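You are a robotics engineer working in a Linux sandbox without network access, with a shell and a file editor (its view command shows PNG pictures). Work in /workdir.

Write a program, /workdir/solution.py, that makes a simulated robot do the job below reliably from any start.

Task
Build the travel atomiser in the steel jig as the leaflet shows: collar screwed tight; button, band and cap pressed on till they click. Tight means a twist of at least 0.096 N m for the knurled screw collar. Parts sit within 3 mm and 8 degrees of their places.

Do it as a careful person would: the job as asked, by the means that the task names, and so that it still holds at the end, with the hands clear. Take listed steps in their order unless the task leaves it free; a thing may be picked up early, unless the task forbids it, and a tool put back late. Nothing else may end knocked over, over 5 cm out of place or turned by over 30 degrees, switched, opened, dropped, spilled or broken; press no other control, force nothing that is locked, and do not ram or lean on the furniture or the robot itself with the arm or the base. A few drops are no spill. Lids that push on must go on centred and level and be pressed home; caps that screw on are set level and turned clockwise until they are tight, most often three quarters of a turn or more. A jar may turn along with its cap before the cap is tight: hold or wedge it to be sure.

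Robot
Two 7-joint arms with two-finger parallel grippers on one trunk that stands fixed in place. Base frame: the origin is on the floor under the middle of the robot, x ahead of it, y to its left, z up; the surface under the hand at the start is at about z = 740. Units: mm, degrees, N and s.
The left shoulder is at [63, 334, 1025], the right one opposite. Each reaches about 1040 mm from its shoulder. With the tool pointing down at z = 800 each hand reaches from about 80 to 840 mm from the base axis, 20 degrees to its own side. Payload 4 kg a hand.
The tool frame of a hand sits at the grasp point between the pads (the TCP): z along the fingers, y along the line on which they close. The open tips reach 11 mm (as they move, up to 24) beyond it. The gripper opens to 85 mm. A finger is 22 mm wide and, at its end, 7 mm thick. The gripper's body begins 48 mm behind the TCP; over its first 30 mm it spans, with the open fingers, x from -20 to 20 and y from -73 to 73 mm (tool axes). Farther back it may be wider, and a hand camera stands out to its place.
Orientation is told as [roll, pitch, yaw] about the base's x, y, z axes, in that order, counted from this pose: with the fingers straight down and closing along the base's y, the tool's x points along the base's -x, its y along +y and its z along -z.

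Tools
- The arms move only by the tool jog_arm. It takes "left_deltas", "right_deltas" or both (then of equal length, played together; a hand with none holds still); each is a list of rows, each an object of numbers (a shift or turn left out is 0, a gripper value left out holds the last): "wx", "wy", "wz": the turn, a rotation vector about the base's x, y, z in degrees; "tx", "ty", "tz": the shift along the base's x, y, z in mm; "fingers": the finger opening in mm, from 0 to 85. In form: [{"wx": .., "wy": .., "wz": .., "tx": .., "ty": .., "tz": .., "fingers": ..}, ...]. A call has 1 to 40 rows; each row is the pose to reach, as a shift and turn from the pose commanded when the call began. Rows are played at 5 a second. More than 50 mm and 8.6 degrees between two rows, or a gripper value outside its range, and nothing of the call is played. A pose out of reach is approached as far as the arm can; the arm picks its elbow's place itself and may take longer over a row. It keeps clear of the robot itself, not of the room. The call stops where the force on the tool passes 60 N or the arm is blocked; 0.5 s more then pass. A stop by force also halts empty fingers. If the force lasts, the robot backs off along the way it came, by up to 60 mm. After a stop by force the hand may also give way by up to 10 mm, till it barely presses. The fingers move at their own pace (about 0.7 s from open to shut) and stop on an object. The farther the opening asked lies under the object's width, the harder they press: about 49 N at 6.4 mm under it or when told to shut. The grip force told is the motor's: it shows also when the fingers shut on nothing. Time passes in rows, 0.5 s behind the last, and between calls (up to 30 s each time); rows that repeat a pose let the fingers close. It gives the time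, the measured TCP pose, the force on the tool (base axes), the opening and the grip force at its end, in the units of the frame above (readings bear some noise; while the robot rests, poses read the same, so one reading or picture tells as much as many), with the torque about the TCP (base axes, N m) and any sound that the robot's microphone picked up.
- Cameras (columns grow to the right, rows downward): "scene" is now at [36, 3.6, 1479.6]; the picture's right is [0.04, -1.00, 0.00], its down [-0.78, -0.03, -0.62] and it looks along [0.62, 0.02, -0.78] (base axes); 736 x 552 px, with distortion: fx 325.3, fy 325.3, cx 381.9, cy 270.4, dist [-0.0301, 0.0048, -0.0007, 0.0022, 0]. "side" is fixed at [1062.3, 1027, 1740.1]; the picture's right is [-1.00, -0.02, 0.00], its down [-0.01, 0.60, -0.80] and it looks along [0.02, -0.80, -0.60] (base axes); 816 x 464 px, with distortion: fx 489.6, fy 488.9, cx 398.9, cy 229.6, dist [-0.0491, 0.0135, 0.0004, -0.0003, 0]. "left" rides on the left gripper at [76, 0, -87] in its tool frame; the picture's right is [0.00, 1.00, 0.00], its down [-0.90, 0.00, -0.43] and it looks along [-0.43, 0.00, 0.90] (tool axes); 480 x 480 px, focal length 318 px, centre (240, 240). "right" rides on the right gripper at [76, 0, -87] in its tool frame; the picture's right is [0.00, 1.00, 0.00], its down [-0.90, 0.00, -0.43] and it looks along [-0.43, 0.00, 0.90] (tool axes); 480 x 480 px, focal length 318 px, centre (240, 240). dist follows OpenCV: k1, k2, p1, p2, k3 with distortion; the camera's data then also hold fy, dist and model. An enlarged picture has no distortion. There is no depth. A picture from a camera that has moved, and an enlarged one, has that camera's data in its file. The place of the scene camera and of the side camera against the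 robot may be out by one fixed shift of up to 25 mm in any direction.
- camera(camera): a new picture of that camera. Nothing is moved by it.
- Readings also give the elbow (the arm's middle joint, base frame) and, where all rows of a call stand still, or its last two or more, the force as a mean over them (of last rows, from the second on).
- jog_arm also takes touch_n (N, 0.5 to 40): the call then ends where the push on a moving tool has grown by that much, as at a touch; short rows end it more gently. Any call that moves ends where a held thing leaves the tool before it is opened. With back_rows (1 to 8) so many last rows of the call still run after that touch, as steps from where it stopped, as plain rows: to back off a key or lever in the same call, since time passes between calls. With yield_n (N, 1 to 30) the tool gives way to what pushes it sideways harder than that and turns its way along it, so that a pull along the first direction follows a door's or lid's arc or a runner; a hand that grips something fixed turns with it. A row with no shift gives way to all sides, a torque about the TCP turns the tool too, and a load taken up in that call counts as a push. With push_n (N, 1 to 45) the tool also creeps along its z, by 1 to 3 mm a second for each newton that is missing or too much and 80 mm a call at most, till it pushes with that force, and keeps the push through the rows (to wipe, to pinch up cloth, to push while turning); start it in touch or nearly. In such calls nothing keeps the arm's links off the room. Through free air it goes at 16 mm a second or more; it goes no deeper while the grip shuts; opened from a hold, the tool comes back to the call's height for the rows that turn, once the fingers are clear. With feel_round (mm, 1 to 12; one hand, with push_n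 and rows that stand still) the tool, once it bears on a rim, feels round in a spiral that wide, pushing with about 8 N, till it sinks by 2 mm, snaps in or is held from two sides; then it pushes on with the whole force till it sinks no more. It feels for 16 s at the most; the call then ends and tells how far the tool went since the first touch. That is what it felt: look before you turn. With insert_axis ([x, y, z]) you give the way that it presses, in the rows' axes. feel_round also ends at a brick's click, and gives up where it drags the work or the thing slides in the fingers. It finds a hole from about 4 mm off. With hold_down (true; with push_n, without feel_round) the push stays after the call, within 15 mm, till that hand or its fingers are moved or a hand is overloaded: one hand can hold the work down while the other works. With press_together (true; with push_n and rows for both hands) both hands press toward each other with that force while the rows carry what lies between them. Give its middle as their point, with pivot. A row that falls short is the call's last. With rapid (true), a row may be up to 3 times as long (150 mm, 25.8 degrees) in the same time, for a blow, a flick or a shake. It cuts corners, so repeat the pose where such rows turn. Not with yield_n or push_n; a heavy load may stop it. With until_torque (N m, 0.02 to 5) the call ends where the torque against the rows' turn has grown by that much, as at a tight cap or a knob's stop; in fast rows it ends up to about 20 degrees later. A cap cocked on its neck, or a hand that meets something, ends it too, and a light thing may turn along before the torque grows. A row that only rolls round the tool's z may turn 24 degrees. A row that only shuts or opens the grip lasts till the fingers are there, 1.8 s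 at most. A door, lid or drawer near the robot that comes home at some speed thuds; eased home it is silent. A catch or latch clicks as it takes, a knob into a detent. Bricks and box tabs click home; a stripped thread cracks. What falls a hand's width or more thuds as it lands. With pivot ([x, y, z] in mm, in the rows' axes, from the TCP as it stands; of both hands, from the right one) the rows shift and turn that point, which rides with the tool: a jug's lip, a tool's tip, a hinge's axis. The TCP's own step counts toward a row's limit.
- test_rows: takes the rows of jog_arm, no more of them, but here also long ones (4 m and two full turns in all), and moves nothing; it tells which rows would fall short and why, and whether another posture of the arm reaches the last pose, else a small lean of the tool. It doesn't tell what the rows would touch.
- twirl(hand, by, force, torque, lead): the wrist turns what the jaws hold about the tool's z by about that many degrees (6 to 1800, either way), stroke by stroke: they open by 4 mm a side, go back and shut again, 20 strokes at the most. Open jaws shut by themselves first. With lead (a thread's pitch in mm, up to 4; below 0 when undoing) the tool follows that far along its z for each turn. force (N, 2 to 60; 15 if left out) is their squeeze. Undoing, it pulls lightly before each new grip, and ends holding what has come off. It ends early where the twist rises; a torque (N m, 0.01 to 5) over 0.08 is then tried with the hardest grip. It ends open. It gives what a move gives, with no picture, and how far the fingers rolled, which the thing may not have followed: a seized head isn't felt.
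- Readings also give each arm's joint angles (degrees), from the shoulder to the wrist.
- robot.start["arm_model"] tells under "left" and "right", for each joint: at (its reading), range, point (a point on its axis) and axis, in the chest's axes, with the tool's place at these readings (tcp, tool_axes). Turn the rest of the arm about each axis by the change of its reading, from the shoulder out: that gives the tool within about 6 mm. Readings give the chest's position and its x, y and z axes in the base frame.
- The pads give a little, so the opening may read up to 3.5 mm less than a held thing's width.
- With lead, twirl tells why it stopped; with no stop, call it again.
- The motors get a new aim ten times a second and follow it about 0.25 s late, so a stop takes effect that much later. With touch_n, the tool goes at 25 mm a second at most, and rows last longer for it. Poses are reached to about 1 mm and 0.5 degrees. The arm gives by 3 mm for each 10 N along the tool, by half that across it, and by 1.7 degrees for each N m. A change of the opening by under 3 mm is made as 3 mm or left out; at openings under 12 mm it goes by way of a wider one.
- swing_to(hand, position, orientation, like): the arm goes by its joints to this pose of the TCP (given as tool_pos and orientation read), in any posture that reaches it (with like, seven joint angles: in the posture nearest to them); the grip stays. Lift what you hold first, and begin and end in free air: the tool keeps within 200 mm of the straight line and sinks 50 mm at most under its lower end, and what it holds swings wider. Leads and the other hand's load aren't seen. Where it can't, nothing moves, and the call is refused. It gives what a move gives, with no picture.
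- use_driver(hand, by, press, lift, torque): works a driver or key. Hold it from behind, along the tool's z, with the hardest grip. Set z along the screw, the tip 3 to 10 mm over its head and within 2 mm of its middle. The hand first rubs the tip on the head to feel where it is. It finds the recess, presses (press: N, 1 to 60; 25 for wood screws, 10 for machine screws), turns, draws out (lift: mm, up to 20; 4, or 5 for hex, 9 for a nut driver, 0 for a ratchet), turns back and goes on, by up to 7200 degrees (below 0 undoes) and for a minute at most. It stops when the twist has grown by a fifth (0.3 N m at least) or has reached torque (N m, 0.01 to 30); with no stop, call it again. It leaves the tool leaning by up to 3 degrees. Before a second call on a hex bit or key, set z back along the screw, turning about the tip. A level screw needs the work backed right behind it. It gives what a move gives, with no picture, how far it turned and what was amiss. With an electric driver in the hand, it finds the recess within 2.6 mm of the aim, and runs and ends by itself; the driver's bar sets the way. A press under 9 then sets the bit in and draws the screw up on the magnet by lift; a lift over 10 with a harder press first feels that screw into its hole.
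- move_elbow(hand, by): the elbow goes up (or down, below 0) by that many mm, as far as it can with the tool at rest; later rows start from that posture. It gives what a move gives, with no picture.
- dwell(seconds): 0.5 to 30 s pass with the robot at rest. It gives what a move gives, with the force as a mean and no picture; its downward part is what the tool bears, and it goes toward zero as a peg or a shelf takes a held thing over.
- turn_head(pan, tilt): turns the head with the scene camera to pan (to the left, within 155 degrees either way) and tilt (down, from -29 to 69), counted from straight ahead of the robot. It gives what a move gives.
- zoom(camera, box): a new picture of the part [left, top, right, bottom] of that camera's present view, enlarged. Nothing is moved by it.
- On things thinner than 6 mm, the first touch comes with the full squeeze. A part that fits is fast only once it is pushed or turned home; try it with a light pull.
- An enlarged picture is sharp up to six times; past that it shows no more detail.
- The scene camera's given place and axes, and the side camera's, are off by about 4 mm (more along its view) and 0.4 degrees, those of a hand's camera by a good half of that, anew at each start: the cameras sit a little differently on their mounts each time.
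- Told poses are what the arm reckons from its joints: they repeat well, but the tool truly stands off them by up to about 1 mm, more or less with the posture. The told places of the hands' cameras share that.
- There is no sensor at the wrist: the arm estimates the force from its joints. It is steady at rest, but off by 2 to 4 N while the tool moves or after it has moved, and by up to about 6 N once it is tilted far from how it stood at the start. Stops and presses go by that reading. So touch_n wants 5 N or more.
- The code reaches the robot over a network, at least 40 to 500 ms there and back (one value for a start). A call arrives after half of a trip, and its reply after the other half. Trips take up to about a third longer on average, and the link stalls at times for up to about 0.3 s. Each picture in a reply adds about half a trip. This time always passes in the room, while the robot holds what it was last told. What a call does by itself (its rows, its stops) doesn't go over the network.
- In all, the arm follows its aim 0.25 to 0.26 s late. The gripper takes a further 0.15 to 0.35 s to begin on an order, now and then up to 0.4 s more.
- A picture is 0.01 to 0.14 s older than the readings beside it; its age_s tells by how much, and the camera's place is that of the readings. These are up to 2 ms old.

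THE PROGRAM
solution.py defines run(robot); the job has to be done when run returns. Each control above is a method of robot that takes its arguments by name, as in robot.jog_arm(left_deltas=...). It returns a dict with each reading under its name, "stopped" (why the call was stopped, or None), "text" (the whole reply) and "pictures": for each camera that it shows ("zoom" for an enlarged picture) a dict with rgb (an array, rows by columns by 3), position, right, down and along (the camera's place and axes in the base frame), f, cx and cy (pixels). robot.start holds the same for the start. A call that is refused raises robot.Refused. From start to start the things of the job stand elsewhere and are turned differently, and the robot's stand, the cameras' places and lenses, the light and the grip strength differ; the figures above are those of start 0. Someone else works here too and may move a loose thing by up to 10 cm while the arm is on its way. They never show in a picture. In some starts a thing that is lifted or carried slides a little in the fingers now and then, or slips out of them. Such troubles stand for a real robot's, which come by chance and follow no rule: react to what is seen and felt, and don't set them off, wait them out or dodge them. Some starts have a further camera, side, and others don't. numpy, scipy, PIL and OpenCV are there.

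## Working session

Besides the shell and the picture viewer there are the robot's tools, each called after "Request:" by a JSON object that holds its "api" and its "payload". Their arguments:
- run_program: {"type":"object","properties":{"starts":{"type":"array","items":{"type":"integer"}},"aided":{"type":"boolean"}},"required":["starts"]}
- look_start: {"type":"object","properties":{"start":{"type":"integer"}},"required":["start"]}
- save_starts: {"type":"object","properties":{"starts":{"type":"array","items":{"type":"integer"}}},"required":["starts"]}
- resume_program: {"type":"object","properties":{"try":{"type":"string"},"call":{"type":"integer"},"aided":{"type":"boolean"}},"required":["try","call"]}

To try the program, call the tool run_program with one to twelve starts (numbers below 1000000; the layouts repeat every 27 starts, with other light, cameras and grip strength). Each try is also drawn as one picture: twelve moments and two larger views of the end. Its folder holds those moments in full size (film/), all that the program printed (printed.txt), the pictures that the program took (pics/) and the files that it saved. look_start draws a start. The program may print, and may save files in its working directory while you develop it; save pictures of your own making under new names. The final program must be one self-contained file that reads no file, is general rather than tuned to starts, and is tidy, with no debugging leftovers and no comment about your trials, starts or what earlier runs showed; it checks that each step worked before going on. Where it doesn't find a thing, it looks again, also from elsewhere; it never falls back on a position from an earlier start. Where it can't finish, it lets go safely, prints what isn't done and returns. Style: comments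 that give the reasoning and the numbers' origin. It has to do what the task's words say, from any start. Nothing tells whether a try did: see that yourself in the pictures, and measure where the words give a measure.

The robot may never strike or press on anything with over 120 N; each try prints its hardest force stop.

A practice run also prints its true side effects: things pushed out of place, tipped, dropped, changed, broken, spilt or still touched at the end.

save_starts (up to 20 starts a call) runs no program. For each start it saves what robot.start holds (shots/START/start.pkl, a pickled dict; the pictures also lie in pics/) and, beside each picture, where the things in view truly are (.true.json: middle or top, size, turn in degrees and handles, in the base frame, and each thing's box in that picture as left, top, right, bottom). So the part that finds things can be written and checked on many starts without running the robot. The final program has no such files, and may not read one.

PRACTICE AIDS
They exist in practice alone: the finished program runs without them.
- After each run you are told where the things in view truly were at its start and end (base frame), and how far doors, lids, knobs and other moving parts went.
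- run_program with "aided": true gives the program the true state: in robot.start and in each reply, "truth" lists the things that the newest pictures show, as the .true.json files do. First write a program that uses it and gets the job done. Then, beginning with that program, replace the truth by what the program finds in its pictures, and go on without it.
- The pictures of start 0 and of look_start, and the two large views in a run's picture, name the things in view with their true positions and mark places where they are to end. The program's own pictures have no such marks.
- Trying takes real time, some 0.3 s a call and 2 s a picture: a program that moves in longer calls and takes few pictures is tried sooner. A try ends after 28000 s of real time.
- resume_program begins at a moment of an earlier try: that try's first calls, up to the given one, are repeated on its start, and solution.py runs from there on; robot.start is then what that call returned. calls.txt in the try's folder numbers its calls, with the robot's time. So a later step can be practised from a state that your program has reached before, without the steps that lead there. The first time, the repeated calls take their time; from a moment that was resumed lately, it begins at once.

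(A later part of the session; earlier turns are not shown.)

```bash
cd /workdir; cat src/a_geometry.py src/b_things.py
```

```text
"""Builds the travel atomiser in its steel jig.

The leaflet's order is: case, vial, neck seal, pump, collar, button, sleeve, band, cap.

Every part is a square or round body with a known profile. It is found by matching the
profile's edges in the hand cameras' pictures, since the metal mirrors its surroundings and
the vial is glass. For each part a hand and a grasp are chosen that suit both the way it lies
and its place in the jig. Over the jig the part is measured in the fingers, set in under a
force limit, pressed or screwed home, and looked at again.

Units are mm, degrees and N. A pose is a 4 x 4 matrix. A part's own frame has its origin in the
middle of its foot and z along its axis, upward as it sits in the finished atomiser.
"""
from collections import namedtuple
from functools import cache, cached_property

import cv2
import numpy as np
from scipy import sparse
from scipy.spatial.transform import Rotation

X, Y, Z = np.eye(3)
inv = np.linalg.inv
norm = np.linalg.norm


class Trouble(Exception):
    """A step did not work out; the text says what was seen or felt."""


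# ---------------------------------------------------------------------------------------------
# Poses
# ---------------------------------------------------------------------------------------------

def frame(R=np.eye(3), p=(0.0, 0.0, 0.0)):
    """The pose, or stack of poses, with axes R and origin p."""
    R, p = np.asarray(R, float), np.asarray(p, float)
    T = np.zeros(np.broadcast_shapes(R.shape[:-2], p.shape[:-1]) + (4, 4))
    T[..., :3, :3], T[..., :3, 3], T[..., 3, 3] = R, p, 1.0
    return T


def shift(p):
    return frame(p=p)


def turn(vector):
    """Rotation matrices for rotation vectors in degrees."""
    vector = np.asarray(vector, float)
    flat = Rotation.from_rotvec(vector.reshape(-1, 3), degrees=True).as_matrix()
    return flat.reshape(vector.shape + (3,))


def spin(degrees):
    """Poses that only turn about z."""
    return frame(turn(np.multiply.outer(degrees, Z)))


def turn_between(A, B):
    """The rotation vector, in base axes, that takes pose A's axes to pose B's."""
    return Rotation.from_matrix(B[:3, :3] @ A[:3, :3].T).as_rotvec(degrees=True)


def swing(a, b):
    """The shortest rotation vector from direction a to direction b."""
    axis = np.cross(a, b)
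    return unit(axis) * np.degrees(np.arctan2(norm(axis, axis=-1), (a * b).sum(-1)))[..., None]


def turned(T, vector, pivot):
    """Pose T turned about a point."""
    return shift(pivot) @ frame(turn(vector)) @ shift(-np.asarray(pivot)) @ T


def place(T, points):
    """Points of a pose's (or of each pose's) own frame, in the outer frame."""
    if T.ndim == 2:
        return points @ T[:3, :3].T + T[:3, 3]
    return points @ np.swapaxes(T[..., :3, :3], -1, -2) + T[..., None, :3, 3]


def unit(v):
    return v / np.maximum(norm(v, axis=-1, keepdims=True), 1e-9)


def angle(a, b):
    return np.degrees(np.arccos(np.clip((unit(a) * unit(b)).sum(-1), -1, 1)))


def wrap(degrees, period=360.0):
    return (degrees + period / 2) % period - period / 2


def heading(T):
    return np.degrees(np.arctan2(T[1, 0], T[0, 0]))


def grid(*axes):
    """All combinations of the axes' values, one to a row."""
    return np.stack(np.meshgrid(*axes, indexing="ij"), -1).reshape(-1, len(axes)).astype(float)


def box_distance(points, low, high):
    """Signed distance from points to a box along the axes."""
    d = np.maximum(np.subtract(low, points), np.subtract(points, high))
    return norm(np.maximum(d, 0), axis=-1) + np.minimum(d.max(-1), 0)


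# ---------------------------------------------------------------------------------------------
# Shapes
# ---------------------------------------------------------------------------------------------

def sphere(count):
    """Directions spread evenly over the sphere (a Fibonacci spiral)."""
    z = 1 - (2 * np.arange(count) + 1) / count
    round_z = np.arange(count) * np.pi * (3 - np.sqrt(5))
    return np.stack([np.sqrt(1 - z * z) * np.cos(round_z), np.sqrt(1 - z * z) * np.sin(round_z), z], 1)


class Wires:
    """A shape known only by straight edges, with points along them every `step` mm."""

    SIDES = sphere(600)     # 8 degrees apart

    def __init__(self, segments, step):
        points, ways = [], []
        for a, b in np.asarray(segments, float):
            n = max(2, round(norm(b - a) / step))
            points.append(a + np.outer((np.arange(n) + 0.5) / n, b - a))
            ways.append(np.tile(unit(b - a), (n, 1)))
        self.points, self.ways = np.vstack(points), np.vstack(ways)
        self.weights = np.full(len(self.points), float(step))
        self.middle = self.points.mean(0)

    def in_sight(self, eye):
        return np.ones(len(self.points), bool)

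    @cached_property
    def aspects(self):
        """From each side: the points in sight and their weights, padded to one length."""
        weights = np.array([self.in_sight(self.middle + 250 * side) * norm(np.cross(self.ways, side), axis=1)
                            for side in self.SIDES]) * self.weights
        order = np.argsort(-weights, axis=1)[:, :(weights > 0).sum(1).max()]
        return order, np.take_along_axis(weights, order, 1)


def outline(corners):
    return [(corners[i - 1], corners[i]) for i in range(len(corners))]


class Piece:
    """A profile of (half width, height) corners, swept round z as a square or as a circle.

    A third number in a corner is how surely its edge shows in a picture (1 if left out).
    """

    CELL, LOW, HIGH, WIDE = 0.1, -70.0, 100.0, 60.0     # the distance table; all pieces fit in it

    def __init__(self, square, profile, glass=False):
        self.square, self.glass = square, glass
        self.profile = np.array([(*corner, 1.0)[:3] for corner in profile], float)
        polygon = self.profile[:, :2] - [0, self.LOW]
        polygon[polygon[:, 0] == 0, 0] = -1             # the axis is no surface
        solid = np.zeros((round((self.HIGH - self.LOW) / self.CELL), round(self.WIDE / self.CELL)), np.uint8)
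        cv2.fillPoly(solid, [np.round(polygon / self.CELL).astype(np.int32)], 1)
        outside = cv2.distanceTransform(1 - solid, cv2.DIST_L2, cv2.DIST_MASK_PRECISE)
        inside = cv2.distanceTransform(solid, cv2.DIST_L2, cv2.DIST_MASK_PRECISE)
        self.table = (outside - np.maximum(inside - 1, 0)) * self.CELL

    def distance(self, points):
        x, y, z = points[..., 0], points[..., 1], points[..., 2]
        r = np.maximum(abs(x), abs(y)) if self.square else np.hypot(x, y)
        rc, zc = np.minimum(r, self.WIDE - 1), np.clip(z, self.LOW, self.HIGH - 1)
        near = self.table[((zc - self.LOW) / self.CELL + 0.5).astype(int), (rc / self.CELL + 0.5).astype(int)]
        return near + np.maximum(r - rc, abs(z - zc))

    def edges(self, step, least_gap):
        """Rows of point, direction, weight (in mm of edge) and, for a round wall's outline, its normal."""
        rows, kept = [], []

        def line(a, b, weight, normal=(0, 0, 0)):
            n = max(1, round(norm(b - a) / step))
            for s in (np.arange(n) + 0.5) / n:
                rows.append([*(a + s * (b - a)), *unit(b - a), weight * norm(b - a) / n, *normal])

        quarters = turn(np.outer([0, 90, 180, 270], Z))
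        for (r, z, weight), (r2, z2, weight2) in zip(self.profile, np.roll(self.profile, -1, 0)):
            if r == 0:
                continue
            if weight and all(np.hypot(r - a, z - b) >= least_gap for a, b in kept):
                kept.append((r, z))
                if self.square:
                    for R in quarters:
                        line(R @ [r, -r, z], R @ [r, r, z], weight)
                else:
                    n = max(8, round(2 * np.pi * r / step))
                    for R in turn(np.outer(np.arange(n) * 360 / n, Z)):
                        rows.append([*(R @ [r, 0, z]), *R[:, 1], weight * 2 * np.pi * r / n, 0, 0, 0])
            if r == r2 and abs(z2 - z) > 2.5 and weight * weight2:
                if self.square:     # corners inside a tube are dim
                    for R in quarters:
                        line(R @ [r, r, z], R @ [r, r, z2], min(weight, weight2) * (1 if z2 > z else 0.3))
                elif z2 > z:
                    for R in turn(np.outer(np.arange(0, 360, Solid.FACET), Z)):
                        line(R @ [r, 0, z], R @ [r, 0, z2], min(weight, weight2), R[:, 0])
        return rows


class Solid(Wires):
    """Pieces on one axis, with points along their edges every `step` mm."""

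    FACET = 10.0    # a round wall's outline is taken from lines this many degrees apart

    def __init__(self, pieces, step, least_gap=0.0):
        self.pieces = pieces
        self.square = any(piece.square for piece in pieces)
        rows = np.array([row for piece in pieces for row in piece.edges(step, least_gap)])
        self.points, self.ways, self.weights, self.normals = rows[:, :3], rows[:, 3:6], rows[:, 6], rows[:, 7:]
        corners = np.vstack([piece.profile for piece in pieces])
        self.foot, self.top, self.half = corners[:, 1].min(), corners[:, 1].max(), corners[:, 0].max()
        self.middle = Z * (self.foot + self.top) / 2
        self.hull = self.points[~self.normals.any(1)]
        self.radius = norm(self.hull - self.middle, axis=1).max()

    def distance(self, points):
        return np.min([piece.distance(points) for piece in self.pieces], 0)

    def encloses(self, points):
        """Which points lie well inside the solid's outer bounds, be it hollow there or not."""
        r = abs(points[:, :2]).max(1) if self.square else norm(points[:, :2], axis=1)
        return (r < self.half - 2) & (points[:, 2] > self.foot + 2) & (points[:, 2] < self.top - 2)

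    def hides(self, points, eye):
        """Which points this solid hides from the eye (both in its own frame)."""
        ray = unit(eye - points)
        nearest = ((self.middle - points) * ray).sum(1)
        close = np.flatnonzero(norm(points + ray * nearest[:, None] - self.middle, axis=1) < self.radius + 1)
        first = np.maximum(nearest[close] - self.radius, 0.4)
        # Steps of 1.2 mm cannot pass through the thinnest wall (2.5 mm) unnoticed.
        along = first[:, None] + np.arange(0, 2 * self.radius, 1.2)
        samples = points[close, None] + along[..., None] * ray[close, None]
        hidden = np.zeros(len(points), bool)
        for piece in self.pieces:
            if not piece.glass:
                hidden[close] |= (piece.distance(samples) < -0.12).any(1)
        return hidden

    def in_sight(self, eye):
        """Which edge points show from the eye (in the solid's own frame)."""
        level_ray = unit((eye - self.points) * [1, 1, 0])
        shown = abs((level_ray * self.normals).sum(1)) <= np.sin(np.radians(self.FACET / 2))
        shown[shown] = ~self.hides(self.points[shown], eye)
        return shown


# ---------------------------------------------------------------------------------------------
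# The things of the job. Their sizes were measured in enlarged hand-camera pictures.
# ---------------------------------------------------------------------------------------------

def square(*profile, glass=False):
    return Piece(True, profile, glass)


def round_(*profile, glass=False):
    return Piece(False, profile, glass)


class Part:
    """One part: its shape, where the pads may take it, and how it goes into the atomiser.

    wall:    half width, lower end and upper end of the wall that the pads take
    seat:    height of its foot over the jig's foot once it is home
    proud:   how much higher it comes to rest before it is pressed or screwed home
    guide:   the part that it must be centred on (the jig if there is none)
    squeeze: how far under its width the jaws are told to close; 6.4 mm is the full 49 N
    """

    def __init__(self, name, pieces, wall, seat, guide=None, proud=0.0, squeeze=6.0, either_way_up=False):
        self.name, self.wall, self.width, self.squeeze = name, wall[1:], 2 * wall[0], squeeze
        self.seat, self.guide, self.proud, self.either_way_up = seat, guide, proud, either_way_up
        size = max(np.ptp(piece.profile[:, 1]) + 2 * piece.profile[:, 0].max() for piece in pieces)
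        self.solid = Solid(pieces, step=np.clip(size / 30, 1.0, 2.5))
        self.sketch = Solid(pieces, step=np.clip(size / 14, 2.5, 5.0), least_gap=2.2)   # for searching
        self.upside_down = turned(np.eye(4), 180 * Y, self.solid.middle)
        self.spins = spin(np.arange(0, 360, 90 if self.solid.square else 15))
        self.twins = np.vstack([self.spins, self.spins @ self.upside_down]) if either_way_up else self.spins


CASE = Part("case", [square((0, 0), (17.2, 0), (17.2, 20), (14.75, 20, 0.5), (14.75, 61.7), (13.4, 61.7),
                            (12.2, 60.4), (12.2, 4, 0), (0, 4))],
            wall=(14.75, 20, 61.7), seat=8.0)
VIAL = Part("vial", [square((0, 0), (11.6, 0), (11.6, 69.6), (0, 69.6), glass=True),
                     round_((8, 69.6, 0.5), (8, 79.6), (5.8, 79.6, 0.5), (5.8, 69.6, 0), glass=True),
                     square((0, 4), (9, 4), (9, 58), (0, 58))],     # the scent in it
            wall=(11.6, 0, 69.6), seat=12.0, guide=CASE, squeeze=4.0)
SEAL = Part("neck seal", [round_((8, 5), (8, 10), (4.25, 10), (2.7, 8.5), (2.7, 0, 0.5), (5.3, 0), (5.3, 5, 0.5))],
            wall=(8.0, 5, 10), seat=86.6, guide=VIAL, squeeze=11.0)     # soft: this gives it only 23 N
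PUMP = Part("pump", [round_((0, 0), (2, 0), (2, 58, 0.5), (8, 58), (8, 61), (6, 61, 0.5), (6, 72), (5, 73),
                            (2.25, 73, 0.5), (2.25, 78.6), (0, 78.6))],
            wall=(6.0, 61, 72), seat=38.6, guide=SEAL)
COLLAR = Part("collar", [round_((11.6, 0), (11.6, 18), (6.9, 18), (6.9, 15.5, 0.3), (8.8, 15.5, 0), (8.8, 0))],
              wall=(11.6, 0, 18), seat=85.0, guide=PUMP, proud=6.0)
BUTTON = Part("button", [round_((7, 0), (7, 13), (6, 14), (0, 14), (0, 6), (2.8, 6, 0), (2.8, 0))],
              wall=(7.0, 0, 13), seat=112.0, guide=PUMP, proud=2.0)
SLEEVE = Part("sleeve", [square((18.15, 0), (18.15, 32.5), (16.5, 32.5), (15.3, 31.3), (15.3, 1.2), (16.5, 0))],
              wall=(18.15, 0, 32.5), seat=28.0, guide=CASE, squeeze=4.0, either_way_up=True)
BAND = Part("band", [square((18.5, 0), (18.5, 9.2), (16.5, 9.2), (15.3, 8), (15.3, 1.2), (16.5, 0))],
            wall=(18.5, 0, 9.2), seat=60.7, guide=CASE, proud=1.8, either_way_up=True)
CAP = Part("cap", [square((17.2, 0), (17.2, 62.6), (0, 62.6), (0, 59.6), (12.4, 59.6, 0), (12.4, 1.6), (14, 0))],
           wall=(17.2, 0, 62.6), seat=70.3, guide=VIAL, proud=1.7)
PARTS = [CASE, VIAL, SEAL, PUMP, COLLAR, BUTTON, SLEEVE, BAND, CAP]     # in the leaflet's order

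JIG_PIECES = [square((0, 0), (45, 0, 0.3), (45, 24), (19.9, 24), (17.9, 21.9), (17.9, 8, 0.3), (0, 8))]
JIG = Solid(JIG_PIECES, step=3.0)
JIG_SKETCH = Solid(JIG_PIECES, step=6.0, least_gap=3.0)

# The board's frame lies in the middle of its top, with y along it and x from the leaflet toward
# the jig. The jig and the wooden posts that hold the seal and the pump are fixed to it.
BOARD_HALF, BOARD_THICK = np.array([110.0, 220.0]), 12.0
JIG_ON_BOARD = shift((30, 0, 0))
CORNERS = np.array([(1, 1, 0), (-1, 1, 0), (-1, -1, 0), (1, -1, 0)])
BOARD = Wires(outline(CORNERS * [*BOARD_HALF, 0] - 1.4 * Z)     # its edges are rounded, and show that much lower
              + outline(place(JIG_ON_BOARD, CORNERS * 44.8 + 23.9 * Z)), step=5.0)
POSTS = {SEAL: (Solid([round_((12.2, 0), (12.2, 12), (6, 12, 0), (6, 0, 0))], step=2.0), shift((60, -100, 0)), 7.0),
         PUMP: (Solid([round_((10, 0), (10, 62), (3, 62, 0), (3, 0, 0))], step=2.5), shift((-45, 170, 0)), 4.0)}
# Each: the post, its place on the board, and how high over the board its part's foot hangs.

# The leaflet is an A3 sheet on a stand, leaning back. Its frame lies on the table under the
# middle of its lower edge, with x out of its face and y along that edge.
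LEAFLET_HALF, LEAFLET_HIGH, LEAFLET_DEEP, LEAFLET_FOOT = 210.0, 266.0, 196.0, 6.5 * Z
LEAFLET_OUT, _, LEAFLET_UP = turn(-30 * Y).T
LEAFLET = Wires(outline([LEAFLET_FOOT + LEAFLET_HALF * side * Y + up * LEAFLET_UP
                         for side, up in ((1, 0), (-1, 0), (-1, 297), (1, 297))]), step=8.0)
```

```bash
cd /workdir; cat src/c_arm.py src/d_views.py
```

```text
# ---------------------------------------------------------------------------------------------
# The hand and the arm
# ---------------------------------------------------------------------------------------------

DOWN = np.diag([-1.0, 1.0, -1.0])       # the tool's axes at orientation [0, 0, 0]
PAD_HALF, PAD_LONG, PAD_THICK = 11.0, 37.5, 7.0
WIDE_OPEN = 85.0

# The hand camera in the tool frame, as told: its axes are the picture's right, down and along.
HAND_CAMERA = frame(np.array([[0, 1, 0], [-0.9029, 0, -0.4299], [-0.4299, 0, 0.9029]]).T, (76, 0, -87))
HAND_F, HAND_SIZE = 318.2, 480


def tip(opening):
    """How far the finger tips reach beyond the TCP: 11 mm when open, 24 mm when shut.

    Each pad rides on a link of 57.5 mm that stands straight at an opening of 11 mm.
    """
    return np.sqrt(57.5 ** 2 - (opening / 2 - 5.5) ** 2) - 33.0


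def hand_balls(opening):
    """The hand as balls (x, y, z, radius) in the tool frame, the pads' first.

    The sizes come from pictures of the hand. From the knuckles back the balls are a few mm
    too large, as those parts swing wider when the tool is a little off.
    """
    y, t = opening / 2, tip(opening)
    pad = [(x, y + 3.5, t - back, 3.5) for x in (-7.5, 0, 7.5) for back in (3.5, 10, 18, 26, 34)]
    pad += [(x, y + out, t, 0) for x in (-PAD_HALF, PAD_HALF) for out in (0, PAD_THICK)]
    links = [(0, y + 7, t - back, 7) for back in (13, 22, 32)]
    links += [(x, y + 9, t - 45, 8) for x in (-9, 9)]
    for s in (0, 0.35, 0.7, 1):
        links += [(x, (1 - s) * (y + 24) + s * 63, (1 - s) * (t - 52) - s * 80, 12) for x in (-6, 6)]
    links += [(x, 0.6 * (y + 9) + 5, 0.6 * (t - 45) - 32, 9) for x in (-13, 13)]
    body = [(x, side, -58, 12) for x in (-9, 9) for side in (-24, -8, 8, 24)]
    body += [(0, side, -88, 25) for side in (-22, 22)]
    body += [(0, 0, -back, 44) for back in (130, 165, 200, 240)] + [(0, 0, -WRIST, 58)]
    body += [(-43, 0, -92, 22), (-43, 0, -112, 22), (82, 0, -97, 28), (55, 0, -110, 14)]     # fittings, camera
    body += [(58, side, -150, 31) for side in (-26, 26)]
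    mirror = [1, -1, 1, 1]
    return np.vstack([pad, np.multiply(pad, mirror), links, np.multiply(links, mirror), body])


PAD_BALLS = 38

# The edges of the wide open pads that the hand's own camera sees, measured in its pictures.
PADS = Wires([np.multiply(edge, (1, side, 1)) for side in (1, -1) for edge in (
    [(11.25, 44.2, 5.8), (11.25, 44.2, -26.7)], [(11.25, 49.35, 6.8), (11.25, 49.35, -26.7)],
    [(11.25, 44.9, 7.8), (11.25, 48.6, 7.8)], [(11.25, 44.9, -27.9), (11.25, 48.6, -27.9)],
    [(7, 42.6, 10.95), (-7, 42.6, 10.95)], [(-10.4, 42.6, 3.8), (-10.4, 42.6, -26.7)])], step=1.5)

# From robot.start["arm_model"]: shoulder to elbow, elbow to wrist, wrist to TCP.
UPPER_ARM, FOREARM, WRIST = 420.8, 314.4, 309.5
REACH = 729.0       # of the wrist; at the full 735 mm the elbow is straight and the arm loses control


class Arm:
    """One arm: its readings, a model of its posture, and moves to poses in the base frame."""

    def __init__(self, robot, side):
        self.robot, self.side = robot, side
        self.sign = 1 if side == "left" else -1
        first_joints = np.array(robot.start["arm_model"][side]["point"][:2])
        self.shoulder = np.add(robot.start["chest position"], [*first_joints[0, :2], first_joints[1, 2]])
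        self.mount = np.eye(4)      # the hand camera's true pose in its told frame
        self.opening = WIDE_OPEN    # as last asked for
        self.part, self.part_pose = None, None      # what the hand holds, and its pose in the tool frame
        self.clicks = 0
        self.read(robot.start)
        self.aim = self.pose        # rows count from the pose last asked for, not from the one read

    def read(self, reply):
        def value(name):
            return np.array(reply[f"{self.side}_{name}"], float)

        axes = Rotation.from_euler("xyz", value("orientation"), degrees=True).as_matrix() @ DOWN
        self.pose = frame(axes, value("tool_pos"))
        self.force, self.torque = value("contact_force"), value("torque")
        self.width, self.joints = float(value("grip_width")), value("joint angles")
        self.stopped, self.text = reply["stopped"], reply["text"]
        self.clicks += "snap" in self.text or "click" in self.text

    def posture(self, poses):
        """For tool poses: the wrist's place from the shoulder, the forearm's direction, and the
        wrist's bend (joint 6) and roll (joint 7), with the elbow up and a little outward."""
        along = poses[..., :3, 2]
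        wrist = poses[..., :3, 3] - WRIST * along - self.shoulder
        way = unit(wrist)
        d = np.clip(norm(wrist, axis=-1), 150, UPPER_ARM + FOREARM - 0.1)[..., None]
        ahead = (d ** 2 + UPPER_ARM ** 2 - FOREARM ** 2) / (2 * d)
        out = unit(np.cross(Z, way))
        up = unit(np.cross(way, out) + 0.3 * self.sign * out)
        forearm = unit((d - ahead) * way - np.sqrt(UPPER_ARM ** 2 - ahead ** 2) * up)
        roll = np.degrees(np.arctan2(-(forearm * poses[..., :3, 1]).sum(-1), (forearm * poses[..., :3, 0]).sum(-1)))
        return wrist, forearm, angle(forearm, along), roll

    def strain(self, poses):
        """0 for easy poses, rising toward the joints' ends (117 and 175 degrees), else infinite."""
        wrist, _, bend, roll = self.posture(poses)
        reach, roll = norm(wrist, axis=-1), abs(roll)
        cost = (np.maximum(reach - 690, 0) / 30) ** 2 + (np.maximum(bend - 95, 0) / 15) ** 2
        cost += (np.maximum(roll - 120, 0) / 35) ** 2 + (np.maximum(35 - bend, 0) / 15) ** 2
        possible = (reach < REACH) & (reach > 330) & (bend < 112) & (bend > 12) & (roll < 163)
        possible &= self.sign * (wrist + self.shoulder)[..., 1] > -280      # beyond, the other hand waits
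        return np.where(possible, cost, np.inf)

    def rows(self, poses, fingers=None):
        rows, last = [], np.zeros(3)
        for T in poses:
            twist = turn_between(self.aim, T)
            last = min(twist, twist - 360 * unit(twist), key=lambda v: norm(v - last))  # may pass a half turn
            step = np.r_[T[:3, 3] - self.aim[:3, 3], last]
            rows.append(dict(zip(("tx", "ty", "tz", "wx", "wy", "wz"), map(float, step))))
            if fingers is not None:
                rows[-1]["fingers"] = float(fingers)
        return {self.side + "_deltas": rows}

    def can_follow(self, poses):
        """Asks the robot whether its joints allow this path."""
        picked = np.unique(np.linspace(0, len(poses) - 1, 30).round().astype(int))
        return "fall short" not in self.robot.test_rows(**self.rows([poses[i] for i in picked]))["text"]

    def play(self, poses, fingers=None, **guard):
        """Plays one pose to a row. Returns whether the last one was reached without a stop."""
        if fingers is not None:
            self.opening = fingers
        for first in range(0, len(poses), 40):
            chunk = poses[first:first + 40]
            self.read(self.robot.jog_arm(**self.rows(chunk, fingers), **guard))
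            if self.stopped or "out of reach" in self.text:
                self.aim = self.pose
                if self.part and "left the tool" in self.text:
                    part, self.part = self.part, None
                    raise Trouble(f"the {part.name} slipped out of the fingers")
                return False
            self.aim = chunk[-1]
        return True

    def move(self, goal, speed=200.0, fingers=None, **guard):
        return self.play(line(self.aim, goal, speed), fingers, **guard)

    def move_exactly(self, goal, speed=100.0):
        """A move in free air that ends within half a mm of the goal, if the arm can.

        The arm leaves out a last step under 1 mm or 0.5 degrees, so the move ends with a larger
        one, from above, and with a row at rest for the arm to catch up.
        """
        before = frame(turn(1.2 * goal[:3, 2]) @ goal[:3, :3], goal[:3, 3] + 2.5 * Z)
        for _ in range(2):
            if not self.play(line(self.aim, before, speed) + [goal, goal]):
                raise Trouble(f"the {self.side} arm was stopped in what seemed free air")
            if norm(self.pose[:3, 3] - goal[:3, 3]) < 0.6 and norm(turn_between(self.pose, goal)) < 0.5:
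                break
            self.aim = self.pose

    def set_fingers(self, opening):
        self.play([self.aim] * 3, np.clip(opening, 0, WIDE_OPEN))

    def swing_to(self, goal):
        """Goes by the joints, and so into the elbow-up posture that `posture` reckons with."""
        roll, bend = self.posture(goal)[3], self.posture(goal)[2]
        like = np.array([0, 30, -30 * self.sign, 75, 15 * self.sign, bend, roll * self.sign])
        angles = Rotation.from_matrix(goal[:3, :3] @ DOWN).as_euler("xyz", degrees=True)
        self.read(self.robot.swing_to(hand=self.side, position=goal[:3, 3].tolist(), orientation=angles.tolist(),
                                      like=like.tolist()))
        self.aim = self.pose

    def across(self, start, goal):
        """Rows from pose to pose, with the tool rolling the way round that joint 7 allows."""
        lean = swing(start[:3, 2], goal[:3, 2])
        short_roll = heading((turn(lean) @ start[:3, :3]).T @ goal[:3, :3])
        way = goal[:3, 3] - start[:3, 3]

        def path(roll):
            n = int(max(1, np.ceil(norm(way) / 36), np.ceil((norm(lean) + abs(roll)) / 8.4)))
            s = np.arange(n + 1)[:, None] / n
            return frame(turn(s * lean) @ start[:3, :3] @ turn(s * roll * Z), start[:3, 3] + s * way)

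        rolls = np.unwrap(self.posture(path(short_roll))[3], period=360)
        now = self.sign * self.joints[6]
        end = rolls[-1] - rolls[0] + now + wrap(rolls[0] - now)
        return list(path(short_roll + wrap(end) - end)[1:])


def line(start, goal, speed):
    """Rows straight from pose to pose. A row lasts 0.2 s and may turn by 8.6 degrees."""
    way, twist = goal[:3, 3] - start[:3, 3], turn_between(start, goal)
    n = int(max(1, np.ceil(norm(way) / (0.2 * speed)), np.ceil(norm(twist) / min(8, 0.1 * speed))))
    s = np.arange(1, n + 1)[:, None] / n
    return list(frame(turn(s * twist) @ start[:3, :3], start[:3, 3] + s * way))


def looking(eye, target, azimuth):
    """Tool poses that put the camera at the eye, with the picture's top toward the azimuth.

    The fingers fill the picture's lower third, so the target is put 10 degrees over its middle.
    """
    along = unit(np.subtract(target, eye))
    right = unit(np.cross(along, spin(azimuth)[..., :3, 0]))
    axes = np.stack([right, np.cross(along, right), along], -1) @ turn(-10 * X)
    return frame(axes, eye) @ inv(HAND_CAMERA)


# ---------------------------------------------------------------------------------------------
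# Pictures, and matching shapes to their edges
# ---------------------------------------------------------------------------------------------

Fit = namedtuple("Fit", "pose share in_sight")
BINS = 8    # edge directions are told apart in steps of 180 / BINS degrees


class View:
    """A hand camera's picture. What the hand covers is left out, unless `with_hand` is set."""

    def __init__(self, picture, arm, with_hand=False):
        axes = np.stack([picture["right"], picture["down"], picture["along"]], 1)
        self.told = frame(Rotation.from_matrix(axes).as_matrix(), picture["position"])
        self.tool = self.told @ inv(HAND_CAMERA)
        self.arm, self.width, self.with_hand = arm, arm.width, with_hand
        self.f, self.rgb = picture["f"], np.ascontiguousarray(picture["rgb"])
        self.centre = np.array([picture["cx"], picture["cy"]]) - 0.5    # pixel middles are whole numbers
        self.size = np.array(self.rgb.shape[1::-1])
        # Edges are judged against the brightness round them, so that they count as much in the
        # shade as in the light. The 25 that is added keeps the grain of dark faces down.
        self.light = cv2.GaussianBlur(self.rgb.astype(np.float32) + 25, (0, 0), 0.8)
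        self.spread = {}

    @property
    def pose(self):
        return self.told @ self.arm.mount

    @property
    def eye(self):
        return self.pose[:3, 3]

    def pixel(self, points):
        q = place(inv(self.pose), points)
        return self.centre + self.f * q[..., :2] / np.maximum(q[..., 2:], 1.0)

    def scale(self, point):
        """Pixels to a mm at this point."""
        return self.f / max(place(inv(self.pose), point)[2], 1.0)

    def whole(self, pixels):
        """Rows and columns of the nearest pixels."""
        p = np.clip(pixels + 0.5, 0, self.size - 1).astype(int)
        return p[..., 1], p[..., 0]

    def shows(self, points):
        return self.free[self.whole(self.pixel(points))]

    def sample(self, image, pixels):
        """An image of this view's size, read at a two-dimensional array of pixel positions."""
        return cv2.remap(image, pixels.astype(np.float32), None, cv2.INTER_LINEAR, borderMode=cv2.BORDER_REPLICATE)

    @cached_property
    def free(self):
        """The pixels that count: not those of the hand, nor of the picture's rim."""
        free = np.zeros(self.size[::-1], np.uint8)
        free[2:-2, 2:-2] = 1
        if not self.with_hand:
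            for side in (-1, 1):
                finger = grid([-12, 12], side * (self.width / 2 + np.array([-0.7, 13])), tip(self.width) + np.array([0, -48]))
                cv2.fillConvexPoly(free, cv2.convexHull(self.pixel(place(self.tool, finger)).astype(np.int32)), 0)
            balls = hand_balls(self.width)[PAD_BALLS:]
            for ball in balls[(balls[:, 2] > -70) & (balls[:, 3] > 7)]:
                p = place(self.tool, ball[:3])
                cv2.circle(free, tuple(map(int, self.pixel(p))), int(1.2 * ball[3] * self.scale(p)), 0, -1)
        return free > 0

    @cached_property
    def edges(self):
        """Thin edges, from 0 to 1 by their strength, in one layer for each direction."""
        gx, gy = (cv2.Sobel(np.log(self.light), cv2.CV_32F, *order, scale=1 / 8) for order in ((1, 0), (0, 1)))
        xx, xy, yy = (cv2.GaussianBlur(p.mean(2), (0, 0), 0.6) for p in (gx * gx, gx * gy, gy * gy))
        power, across = np.hypot(xx - yy, 2 * xy), np.arctan2(2 * xy, xx - yy) / 2
        here = np.indices(power.shape)[::-1].transpose(1, 2, 0)
        step = np.stack([np.cos(across), np.sin(across)], -1)
        crest = (power >= self.sample(power, here + step)) & (power >= self.sample(power, here - step))
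        # Half strength at 2.5 % a pixel: the wood's grain stays under that, the glass lies over it.
        strength = crest * power ** 2 / (power ** 2 + 0.025 ** 4)
        off = [abs(wrap(across * BINS / np.pi - b, BINS)) for b in range(BINS)]
        return np.array([strength * np.clip(2 - 1.6 * o, 0, 1) for o in off], np.float32)

    def evidence(self, slack):
        """For each direction and pixel: what speaks for an edge within `slack` pixels, or against one."""
        slack = int(np.clip(round(slack), 1, 14))
        if slack not in self.spread:
            layers = []
            for edge in self.edges:
                layer = edge
                for d in range(1, slack + 1):
                    edge = cv2.dilate(edge, cv2.getStructuringElement((cv2.MORPH_RECT, cv2.MORPH_CROSS)[d % 2], (3, 3)))
                    layer = np.maximum(layer, edge * (1 - (d / (slack + 1)) ** 1.5))
                # Where edges crowd, as on the leaflet, finding one says less.
                layers.append(layer - 0.2 - 0.5 * cv2.blur(layer, (8 * slack + 9,) * 2))
            self.spread[slack] = (np.array(layers) * 100).astype(np.int8)
        return self.spread[slack] * self.free

    def draw(self, shape, poses):
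        """For each pose, the shape's edge points in sight: pixels, direction layers and weights."""
        M = (inv(self.pose) @ poses).astype(np.float32)
        R, middle = M[:, :3, :3], place(M, shape.middle[None])
        order, weights = shape.aspects
        side = (-(middle @ R)[:, 0] @ shape.SIDES.T).argmax(1)
        q = place(M, shape.points[order[side]].astype(np.float32))
        way = shape.ways[order[side]].astype(np.float32) @ R.transpose(0, 2, 1)
        flat = q[..., :2] / np.maximum(q[..., 2:], 1.0)
        along = way[..., :2] - flat * way[..., 2:]
        layer = np.round(np.arctan2(along[..., 0], -along[..., 1]) * (BINS / np.pi)).astype(int) % BINS
        return self.centre + self.f * flat, layer, weights[side]


def support(shape, poses, views, slack):
    """How well the pictures bear out each pose: mm of edge found within `slack` mm, less mm missed."""
    total = np.zeros(len(poses))
    for view in views:
        pixels, layer, weights = view.draw(shape, poses)
        evidence = view.evidence(slack * view.scale(place(poses[0], shape.middle)))
        total += (evidence[(layer, *view.whole(pixels))] * weights).sum(1) / 100
    return total


def sweep(shape, poses, shifts, views, slack):
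    """The support of every pose under every shift.

    Over a few cm a shift only moves the shape's picture, so each pose is drawn once, and all
    the sums make one product of a sparse matrix with a dense one.
    """
    total = np.zeros((len(poses), len(shifts)), np.float32)
    middle = place(poses, shape.middle[None]).mean((0, 1))
    for view in views:
        pixels, layer, weights = view.draw(shape, poses)
        moved = np.round(view.pixel(middle + shifts) - view.pixel(middle)).astype(int)
        rim = abs(moved).max() + 1
        evidence = np.pad(view.evidence(slack * view.scale(middle)), ((0, 0), (2 * rim,) * 2, (2 * rim,) * 2))
        at = (np.clip(pixels + 0.5, -rim, view.size + rim - 1) + 2 * rim).astype(int)
        cells, which = np.unique(np.ravel_multi_index((layer, at[..., 1], at[..., 0]), evidence.shape), return_inverse=True)
        rows = np.arange(len(poses) + 1) * weights.shape[1]
        drawn = sparse.csr_matrix((weights.astype(np.float32).ravel() / 100, which.ravel(), rows), (len(poses), len(cells)))
        total += drawn @ evidence.ravel()[cells[:, None] + moved @ [1, evidence.shape[2]]].astype(np.float32)
    return total


def nudged(poses, steps, pivot, axes=np.eye(3)):
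    """Poses shifted by steps[:3] and turned by steps[3:], along the given axes, about a point of their own."""
    at = place(poses, pivot[None])[..., 0, :]
    R = turn(steps[..., 3:] @ axes.T) @ poses[..., :3, :3]
    return frame(R, at + steps[..., :3] @ axes.T - R @ pivot)


def climb(shape, poses, views, play, slacks, axes=np.eye(3), penalty=None):
    """Moves each pose uphill in support, by random steps of about `play` that shrink with the slack."""
    chance = np.random.default_rng(0)
    for slack in slacks:
        for size in np.geomspace(1, 0.35, 5) * slack / slacks[0]:
            steps = chance.normal(size=(len(poses), 32, 6)) * (chance.random((len(poses), 32, 6)) < 0.6) * play * size
            steps[:, 0] = 0
            tried = nudged(poses[:, None], steps, shape.middle, axes)
            flat = tried.reshape(-1, 4, 4)
            score = (support(shape, flat, views, slack) - (penalty(flat) if penalty else 0)).reshape(len(poses), -1)
            poses = tried[np.arange(len(poses)), score.argmax(1)]
    order = np.argsort(-score.max(1))
    return poses[order], score.max(1)[order]


class Sighting:
    """A shape's edge points in one view, each paired with the nearest edge across it."""

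    def __init__(self, view, shape, pose, slack, others=()):
        points = place(pose, shape.points)
        keep = shape.in_sight(place(inv(pose), view.eye))
        pixels = view.pixel(points)
        keep &= view.shows(points)
        for solid, at in others:
            keep[keep] = ~solid.hides(place(inv(at), points[keep]), place(inv(at), view.eye))
        self.view, self.points, pixels = view, shape.points[keep], pixels[keep]
        self.scale = view.scale(place(pose, shape.middle))
        ways = shape.ways[keep] @ pose[:3, :3].T
        along = unit(view.pixel(points[keep] + 0.1 * ways) - pixels)
        self.normals = along[:, ::-1] * [1, -1]
        self.lengths = shape.weights[keep] * norm(np.cross(ways, unit(view.eye - points[keep])), axis=1)
        self.found, self.strengths = pixels, np.zeros(len(pixels))
        if keep.any():
            self.pair(along, max(slack * self.scale, 0.8))

    def pair(self, along, slack):
        across = np.arange(-round(5 * slack) - 3, round(5 * slack) + 4) / 2
        lines = self.found[:, None] + across[:, None] * self.normals[:, None]
        profile = np.mean([self.view.sample(self.view.light, lines + d * along[:, None]) for d in (-2, -1, 0, 1, 2)], 0)
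        slope = np.sqrt(((profile[:, 2:] - profile[:, :-2]) ** 2).mean(2))
        before, here, after, across = slope[:, :-2], slope[:, 1:-1], slope[:, 2:], across[2:-2]
        contrast = here / profile[:, 2:-2].mean(2)
        strength = (here > before) * (here >= after) * contrast ** 4 / (contrast ** 4 + 0.02 ** 4)
        best = np.arange(len(here)), (strength * np.exp(-0.5 * (across / slack) ** 2)).argmax(1)
        crest = (before[best] - after[best]) / np.minimum(before[best] - 2 * here[best] + after[best], -1e-9) / 4
        self.found = self.found + (across[best[1]] + np.clip(crest, -0.25, 0.25))[:, None] * self.normals
        self.strengths = strength[best]

    def misses(self, pose):
        """How far, in mm, the edges found lie from those of the shape at this pose."""
        return ((self.view.pixel(place(pose, self.points)) - self.found) * self.normals).sum(1) / self.scale

    def borne_out(self, pose):
        """mm of edge found within half a mm (or a pixel) of its place, and mm of edge in sight."""
        near = abs(self.misses(pose)) < max(0.5, 1 / self.scale)
        return np.array([(self.lengths * self.strengths * near).sum(), self.lengths.sum()])


def least_misses(misses, weights, doubt, x, slack):
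    """A robust Gauss-Newton step on the numbers x, each of which is expected within its doubt of 0."""
    r = misses(x)
    J = np.stack([misses(x + step) - r for step in 0.01 * np.eye(len(x))], 1) / 0.01
    step, prior = np.zeros(len(x)), 1 / np.maximum(doubt, 1e-3) ** 2
    for _ in range(6):
        w = weights / (1 + ((r + J @ step) / (0.5 * slack)) ** 2)
        step = -np.linalg.solve(J.T @ (J * w[:, None]) + np.diag(prior), J.T @ (w * r) + prior * x)
    return x + step


def fit(shape, pose, views, doubt, slacks=(1.5, 1.0, 0.7, 0.5, 0.4), axes=np.eye(3), **sight):
    """The pose near the given one that fits the edges best, the share of its edges in sight
    that bear it out, and their length. `doubt` is how far off the given pose may be: in three
    shifts and three turns, along the given axes."""
    def at(x):
        return nudged(pose, x, shape.middle, axes)

    x = np.zeros(6)
    for slack in slacks:
        seen = [Sighting(view, shape, at(x), slack, **sight) for view in views]
        weights = np.concatenate([s.lengths * s.strengths for s in seen]) * EDGE_WEIGHT
        x = least_misses(lambda x: np.concatenate([s.misses(at(x)) for s in seen]), weights, np.array(doubt), x, slack)
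    found, in_sight = np.sum([s.borne_out(at(x)) for s in seen], 0)
    return Fit(at(x), found / max(in_sight, 30.0), in_sight)


EDGE_WEIGHT = 1.0   # of a mm of edge: ten of them together fix its place to about 0.3 mm
```

```bash
cd /workdir; cat src/e_bench.py
```

```text
# ---------------------------------------------------------------------------------------------
# Finding the board, the leaflet and the parts
# ---------------------------------------------------------------------------------------------

TABLE = 740.0       # as told; the pictures have the last word


def scan(shape, poses, centres, shifts, views, slack, keep):
    """The best of the given poses round each centre, each under its best shift, and their support."""
    found, scores = [], []
    for centre in centres:
        drawn = shift(centre) @ poses
        score = sweep(shape, drawn, shifts, [view for view in views if view.shows(centre)], slack)
        best = np.argsort(-score.max(1))[:keep]
        found.append(shift(shifts[score[best].argmax(1)]) @ drawn[best])
        scores.append(score[best].max(1))
    order = np.argsort(-np.concatenate(scores))
    return np.concatenate(found)[order], np.concatenate(scores)[order]


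def find_board(views):
    """The board's pose, from the jig's square and the board's outline round it."""
    centres = grid(np.arange(360, 961, 80), np.arange(-400, 401, 80), [TABLE + BOARD_THICK])
    shifts = grid(np.arange(-40, 40, 5), np.arange(-40, 40, 5), [0])
    jigs, _ = scan(JIG_SKETCH, spin(np.arange(0, 90, 6)), centres, shifts, views, 5.0, keep=1)
    jigs, _ = climb(JIG_SKETCH, jigs[:4], views, [3, 3, 3, 0, 0, 2], (5.0, 4.0))
    boards = (jigs[:, None] @ spin([0, 90, 180, 270]) @ inv(JIG_ON_BOARD)).reshape(-1, 4, 4)
    boards, scores = climb(BOARD, boards, views, [3, 3, 3, 0, 0, 1.5], (7.0, 5.0))
    return boards[0], scores[0]


def find_pads(view):
    """Sets the camera's place on its hand by the open pads, and returns their edges."""
    shifts = grid(np.arange(-7, 7.1, 1.0), np.arange(-7, 7.1, 1.0), np.arange(-10, 10.1, 1.5))
    tried = view.tool @ shift(shifts)
    pads, share, _ = fit(PADS, tried[support(PADS, tried, [view], 1.2).argmax()], [view], [5, 5, 5, 0, 0, 0], (0.8, 0.5, 0.3))
    if share < 0.7:
        raise Trouble(f"the {view.arm.side} camera does not show its open fingers")
    seen = Sighting(view, PADS, pads, 0.3)
    view.arm.mount = inv(view.told) @ view.tool @ inv(pads) @ view.pose
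    return seen


def calibrate(board, views, pads):
    """Finds how each hand camera really sits on its mount, and returns the board's true pose.

    The board is first fitted in every picture alone. The mounts and the one board pose that
    explain all these edges, and those of the pads, are then solved for.
    """
    seen = []
    for view in views:
        alone, _ = climb(BOARD, board[None], [view], [2, 2, 2, 0.3, 0.3, 0.4], (5.0, 3.0, 1.5))
        alone, share, _ = fit(BOARD, alone[0], [view], [9, 9, 9, 1, 1, 1])
        if share > 0.4:
            seen.append(Sighting(view, BOARD, alone, 0.5))
    level = frame(turn(heading(board) * Z), (*board[:2, 3], TABLE + BOARD_THICK))

    def misses(x):
        for sighting, mount in zip(pads, x[6:].reshape(-1, 6)):
            sighting.view.arm.mount = frame(turn(mount[3:]), mount[:3])
        return np.concatenate([sighting.misses(nudged(level, x[:6], np.zeros(3))) for sighting in seen]
                              + [sighting.misses(sighting.view.tool) for sighting in pads])

    # A picture's edges share the arm's own error, about 0.4 mm, and count as four readings.
    # The pads' edges are free of it.
    weights = np.concatenate([4 * s.lengths * s.strengths / (s.lengths @ s.strengths) / error ** 2
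                              for group, error in ((seen, 0.4), (pads, 0.05)) for s in group])
    doubt = np.array([50, 50, 4, 0.05, 0.05, 5] + [3, 3, 5, 0.3, 0.3, 0.3] * len(pads))
    x = np.zeros(len(doubt))
    for slack in (20, 5, 2, 2):
        x = least_misses(misses, weights, doubt, x, slack)
    misses(x)
    return nudged(level, x[:6], np.zeros(3))


def find_leaflet(board, views):
    """The leaflet's pose: it stands on the table, near a long side of the board and facing it."""
    x, y, yaw, side = grid(np.arange(-280, -109, 8), np.arange(-200, 201, 10), np.arange(-24, 25, 2), [0, 180]).T
    tried = board @ spin(side) @ frame(turn(np.outer(yaw, Z)), np.stack([x, y, np.full_like(x, -BOARD_THICK)], 1))
    scores = np.concatenate([support(LEAFLET, chunk, views, 8.0) for chunk in np.array_split(tried, 20)])
    poses, scores = climb(LEAFLET, tried[np.argsort(-scores)[:20]], views, [5, 6, 0, 0, 0, 1], (8.0, 5.0, 3.0, 2.0))
    return poses[0], scores[0]


class Bench:
    """Where everything is, as far as it has been seen."""

    def __init__(self, board, leaflet):
        self.board, self.leaflet = board, leaflet
        self.loose = {}     # the poses of the parts that lie about
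        self.built = {}     # those of the parts in the jig, in the jig's frame
        self.mistaken = []  # parts and poses that a close look did not bear out

    @property
    def jig(self):
        return self.board @ JIG_ON_BOARD

    @property
    def stack_top(self):
        """The height of the unfinished atomiser over the jig's foot."""
        return max([JIG.top] + [at[2, 3] + part.solid.top for part, at in self.built.items()])

    def fixtures(self, but=None):
        return ([(JIG, self.jig)] + [(post, self.board @ at) for post, at, _ in POSTS.values()]
                + [(part.solid, self.jig @ at) for part, at in self.built.items() if part is not but])

    def things(self, but=None):
        return self.fixtures(but) + [(part.solid, at) for part, at in self.loose.items() if part is not but]

    def ground(self, points):
        """The height of the table, the board or the jig under each point."""
        on_board = (abs(place(inv(self.board), points)[..., :2]) < BOARD_HALF).all(-1)
        on_jig = (abs(place(inv(self.jig), points)[..., :2]) < JIG.half).all(-1)
        return self.board[2, 3] + BOARD_THICK * (on_board - 1.0) + JIG.top * on_jig

    def to_leaflet(self, points):
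        q = place(inv(self.leaflet), points)
        return np.maximum((q - LEAFLET_FOOT) @ LEAFLET_OUT,
                          box_distance(q, (-LEAFLET_DEEP, -LEAFLET_HALF, -50), (0, LEAFLET_HALF, LEAFLET_HIGH)))

    def clearance(self, points, things, radii=0.0):
        """The gap between balls and the table, board, leaflet or given things; exact up to 40 mm."""
        q = place(inv(self.board), points)
        gap = np.min([q[..., 2] + BOARD_THICK, box_distance(q, (*-BOARD_HALF, -50), (*BOARD_HALF, 0)),
                      self.to_leaflet(points)], 0)
        for solid, at in things:
            offset = points - place(at, solid.middle)
            near = np.einsum("...i,...i", offset, offset) < (solid.radius + radii + 40) ** 2
            gap[near] = np.minimum(gap[near], solid.distance(place(inv(at), points[near])))
        return gap - radii

    def unrest(self, part, poses):
        """How far each pose floats over what could bear it, or is sunk into it."""
        return abs(self.clearance(place(poses, part.sketch.hull), self.fixtures()).min(-1))

    def busy_places(self, views, known):
        """Places on the ground, 40 mm apart, round which the pictures show edges of no known thing."""
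        points = place(self.board, grid(np.arange(-315, 320, 10), np.arange(-475, 480, 10), [0]))
        points[:, 2] = self.ground(points) + 12
        bodies = [place(at, solid.hull) for solid, at in known]
        bodies.append(place(self.leaflet, np.vstack([LEAFLET.points, LEAFLET.points * [1, 1, 0]])))
        rims = [place(self.board, CORNERS * [*BOARD_HALF, 0] - down * Z) for down in (0, BOARD_THICK)]
        busy, seen = np.zeros((2, len(points)))
        for view in views:
            unknown = view.free.astype(np.uint8)
            covers = [cv2.convexHull(view.pixel(body).astype(np.int32)) for body in bodies]
            for cover in covers:
                cv2.fillConvexPoly(unknown, cover, 0)
            cv2.polylines(unknown, covers + [view.pixel(rim).astype(np.int32) for rim in rims], True, 0, 6)
            # The length of edge in a window of 36 mm, in window widths: even the button gives more than 1.
            window = int(36 * view.scale(self.board[:3, 3])) | 1
            edge = cv2.blur(view.edges.max(0) ** 2 * unknown, (window, window)) * window
            shown = view.shows(points)
            busy += shown * np.minimum(edge[view.whole(view.pixel(points))], 0.6)
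            seen += shown
        busy = (busy / np.maximum(seen, 2) > 0.4) & (self.to_leaflet(points) > 3)
        cells = np.unique(np.floor(points[busy, :2] / 40), axis=0)
        return np.c_[(cells + 0.5) * 40, np.zeros(len(cells))]


@cache
def attitudes(part, level):
    """Poses of a part on the ground at the origin: the level ones, or all, about 14 degrees apart."""
    shape = part.sketch
    axes = np.vstack([[Z, -Z], turn(np.outer(np.arange(0, 360, 8), Z)) @ X]) if level else sphere(200)
    if part.either_way_up:
        axes = axes[axes @ [1e-3, 1e-4, 1] > 0]
    poses = []
    for axis in axes:
        side = unit(np.cross(Z, axis)) if abs(axis[2]) < 1 else Y
        rolls = np.arange(0, 90, 9 if level else 15) if shape.square and axis[2] != 0 else [0]
        poses += list(frame(np.stack([np.cross(side, axis), side, axis], 1)) @ spin(rolls))
    poses = np.array(poses)
    middles, lowest = place(poses, shape.middle[None])[:, 0], place(poses, shape.hull)[..., 2].min(1)
    return shift(-np.c_[middles[:, :2], lowest]) @ poses


def overlap(part, pose, other, other_pose):
    def pokes(a, A, b, B):
        return b.solid.encloses(place(inv(B) @ A, np.vstack([a.sketch.hull, a.solid.middle]))).any()

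    return pokes(part, pose, other, other_pose) or pokes(other, other_pose, part, pose)


def search(bench, part, places, views, level):
    """Some distinct poses round the given places in which the part may rest."""
    around = grid([-40, 0, 40], [-40, 0, 40], [0])
    centres = [p + z * Z for p in places for z in np.unique(bench.ground(p + around))]
    if len(bench.built) == PARTS.index(part):       # it may have stuck half way into its place
        centres += [place(bench.jig, z * Z) for z in np.arange(part.seat, bench.stack_top + 3, 5)]
    if not centres:
        return []
    shifts = grid(np.arange(-20, 20, 3), np.arange(-20, 20, 3), [0])
    poses, _ = scan(part.sketch, attitudes(part, level), np.array(centres), shifts, views, 3.0, keep=3)
    poses = poses[bench.unrest(part, poses) < 6][:24]
    if not len(poses):
        return []

    def floating(poses):
        return 15 * np.maximum(bench.unrest(part, poses) - 1.5, 0) ** 2

    distinct = []
    for pose in climb(part.sketch, poses, views, [1.5, 1.5, 1.5, 4, 4, 4], (3.0, 2.0, 1.2), penalty=floating)[0]:
        if sum(overlap(part, pose, part, other) for other in distinct) < 2:
            distinct.append(pose)
    return distinct[:8]


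def has_its_colour(part, pose, views):
    """The button and the seal are too small for their shape to be proof enough: the one must be
    black and the other red. Colours are taken against the picture's own, for the cameras' cast."""
    if part not in (BUTTON, SEAL):
        return True
    points = place(pose, 0.7 * part.sketch.hull + 0.3 * part.solid.middle)
    colours = [np.median(view.rgb[view.whole(view.pixel(points))], 0) / np.median(view.rgb[view.free], 0)
               for view in views if view.shows(points).all()]
    red, green, _ = np.median(colours, 0) if colours else (1, 1, 1)
    return max(red, green) < 0.55 if part is BUTTON else red > 1.6 * green


def share_out(options):
    """Gives each part one of its (share, pose) options, or none, so that no two are in one place."""
    drafts = [(0.0, {})]
    for part, choices in options.items():
        drafts += [(worth + share - FAINT, {**chosen, part: (share, pose)})
                   for worth, chosen in drafts for share, pose in choices
                   if share > FAINT and not any(overlap(part, pose, other, at) for other, (_, at) in chosen.items())]
        drafts = sorted(drafts, key=lambda draft: -draft[0])[:25]
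    return drafts[0][1]


# A part's true pose has 0.55 to 0.95 of its edges borne out, a chance match seldom over 0.6.
FAINT, PLAIN = 0.42, 0.64


def find_parts(bench, views):
    """Finds the parts that are not in the jig. First come the places where they were or belong,
    then level poses all over the bench, and last, for those still in doubt, all poses."""
    def rated(part, poses, bonus=0.0):
        fits = [fit(part.solid, pose, views, [3, 3, 3, 6, 6, 6], others=bench.fixtures()) for pose in poses]
        return [(share + bonus, pose) for pose, share, _ in fits if has_its_colour(part, pose, views) and not any(
            part is wrong and norm(place(pose, part.solid.middle) - place(at, part.solid.middle)) < 6
            for wrong, at in bench.mistaken)]

    options = {}
    for part in PARTS[len(bench.built):]:
        expected = [bench.loose[part]] if part in bench.loose else []
        if part in POSTS:
            expected.append(bench.board @ POSTS[part][1] @ shift(POSTS[part][2] * Z))
        options[part] = rated(part, expected, bonus=0.1)
    for level in (True, False):
        plain = {part: pose for part, (share, pose) in share_out(options).items() if share > PLAIN}
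        places = bench.busy_places(views, bench.fixtures() + [(part.solid, pose) for part, pose in plain.items()])
        for part in options:
            if part not in plain:
                options[part] += rated(part, search(bench, part, places, views, level))
    bench.loose = {part: pose for part, (_, pose) in share_out(options).items()}
    return options  #D
```

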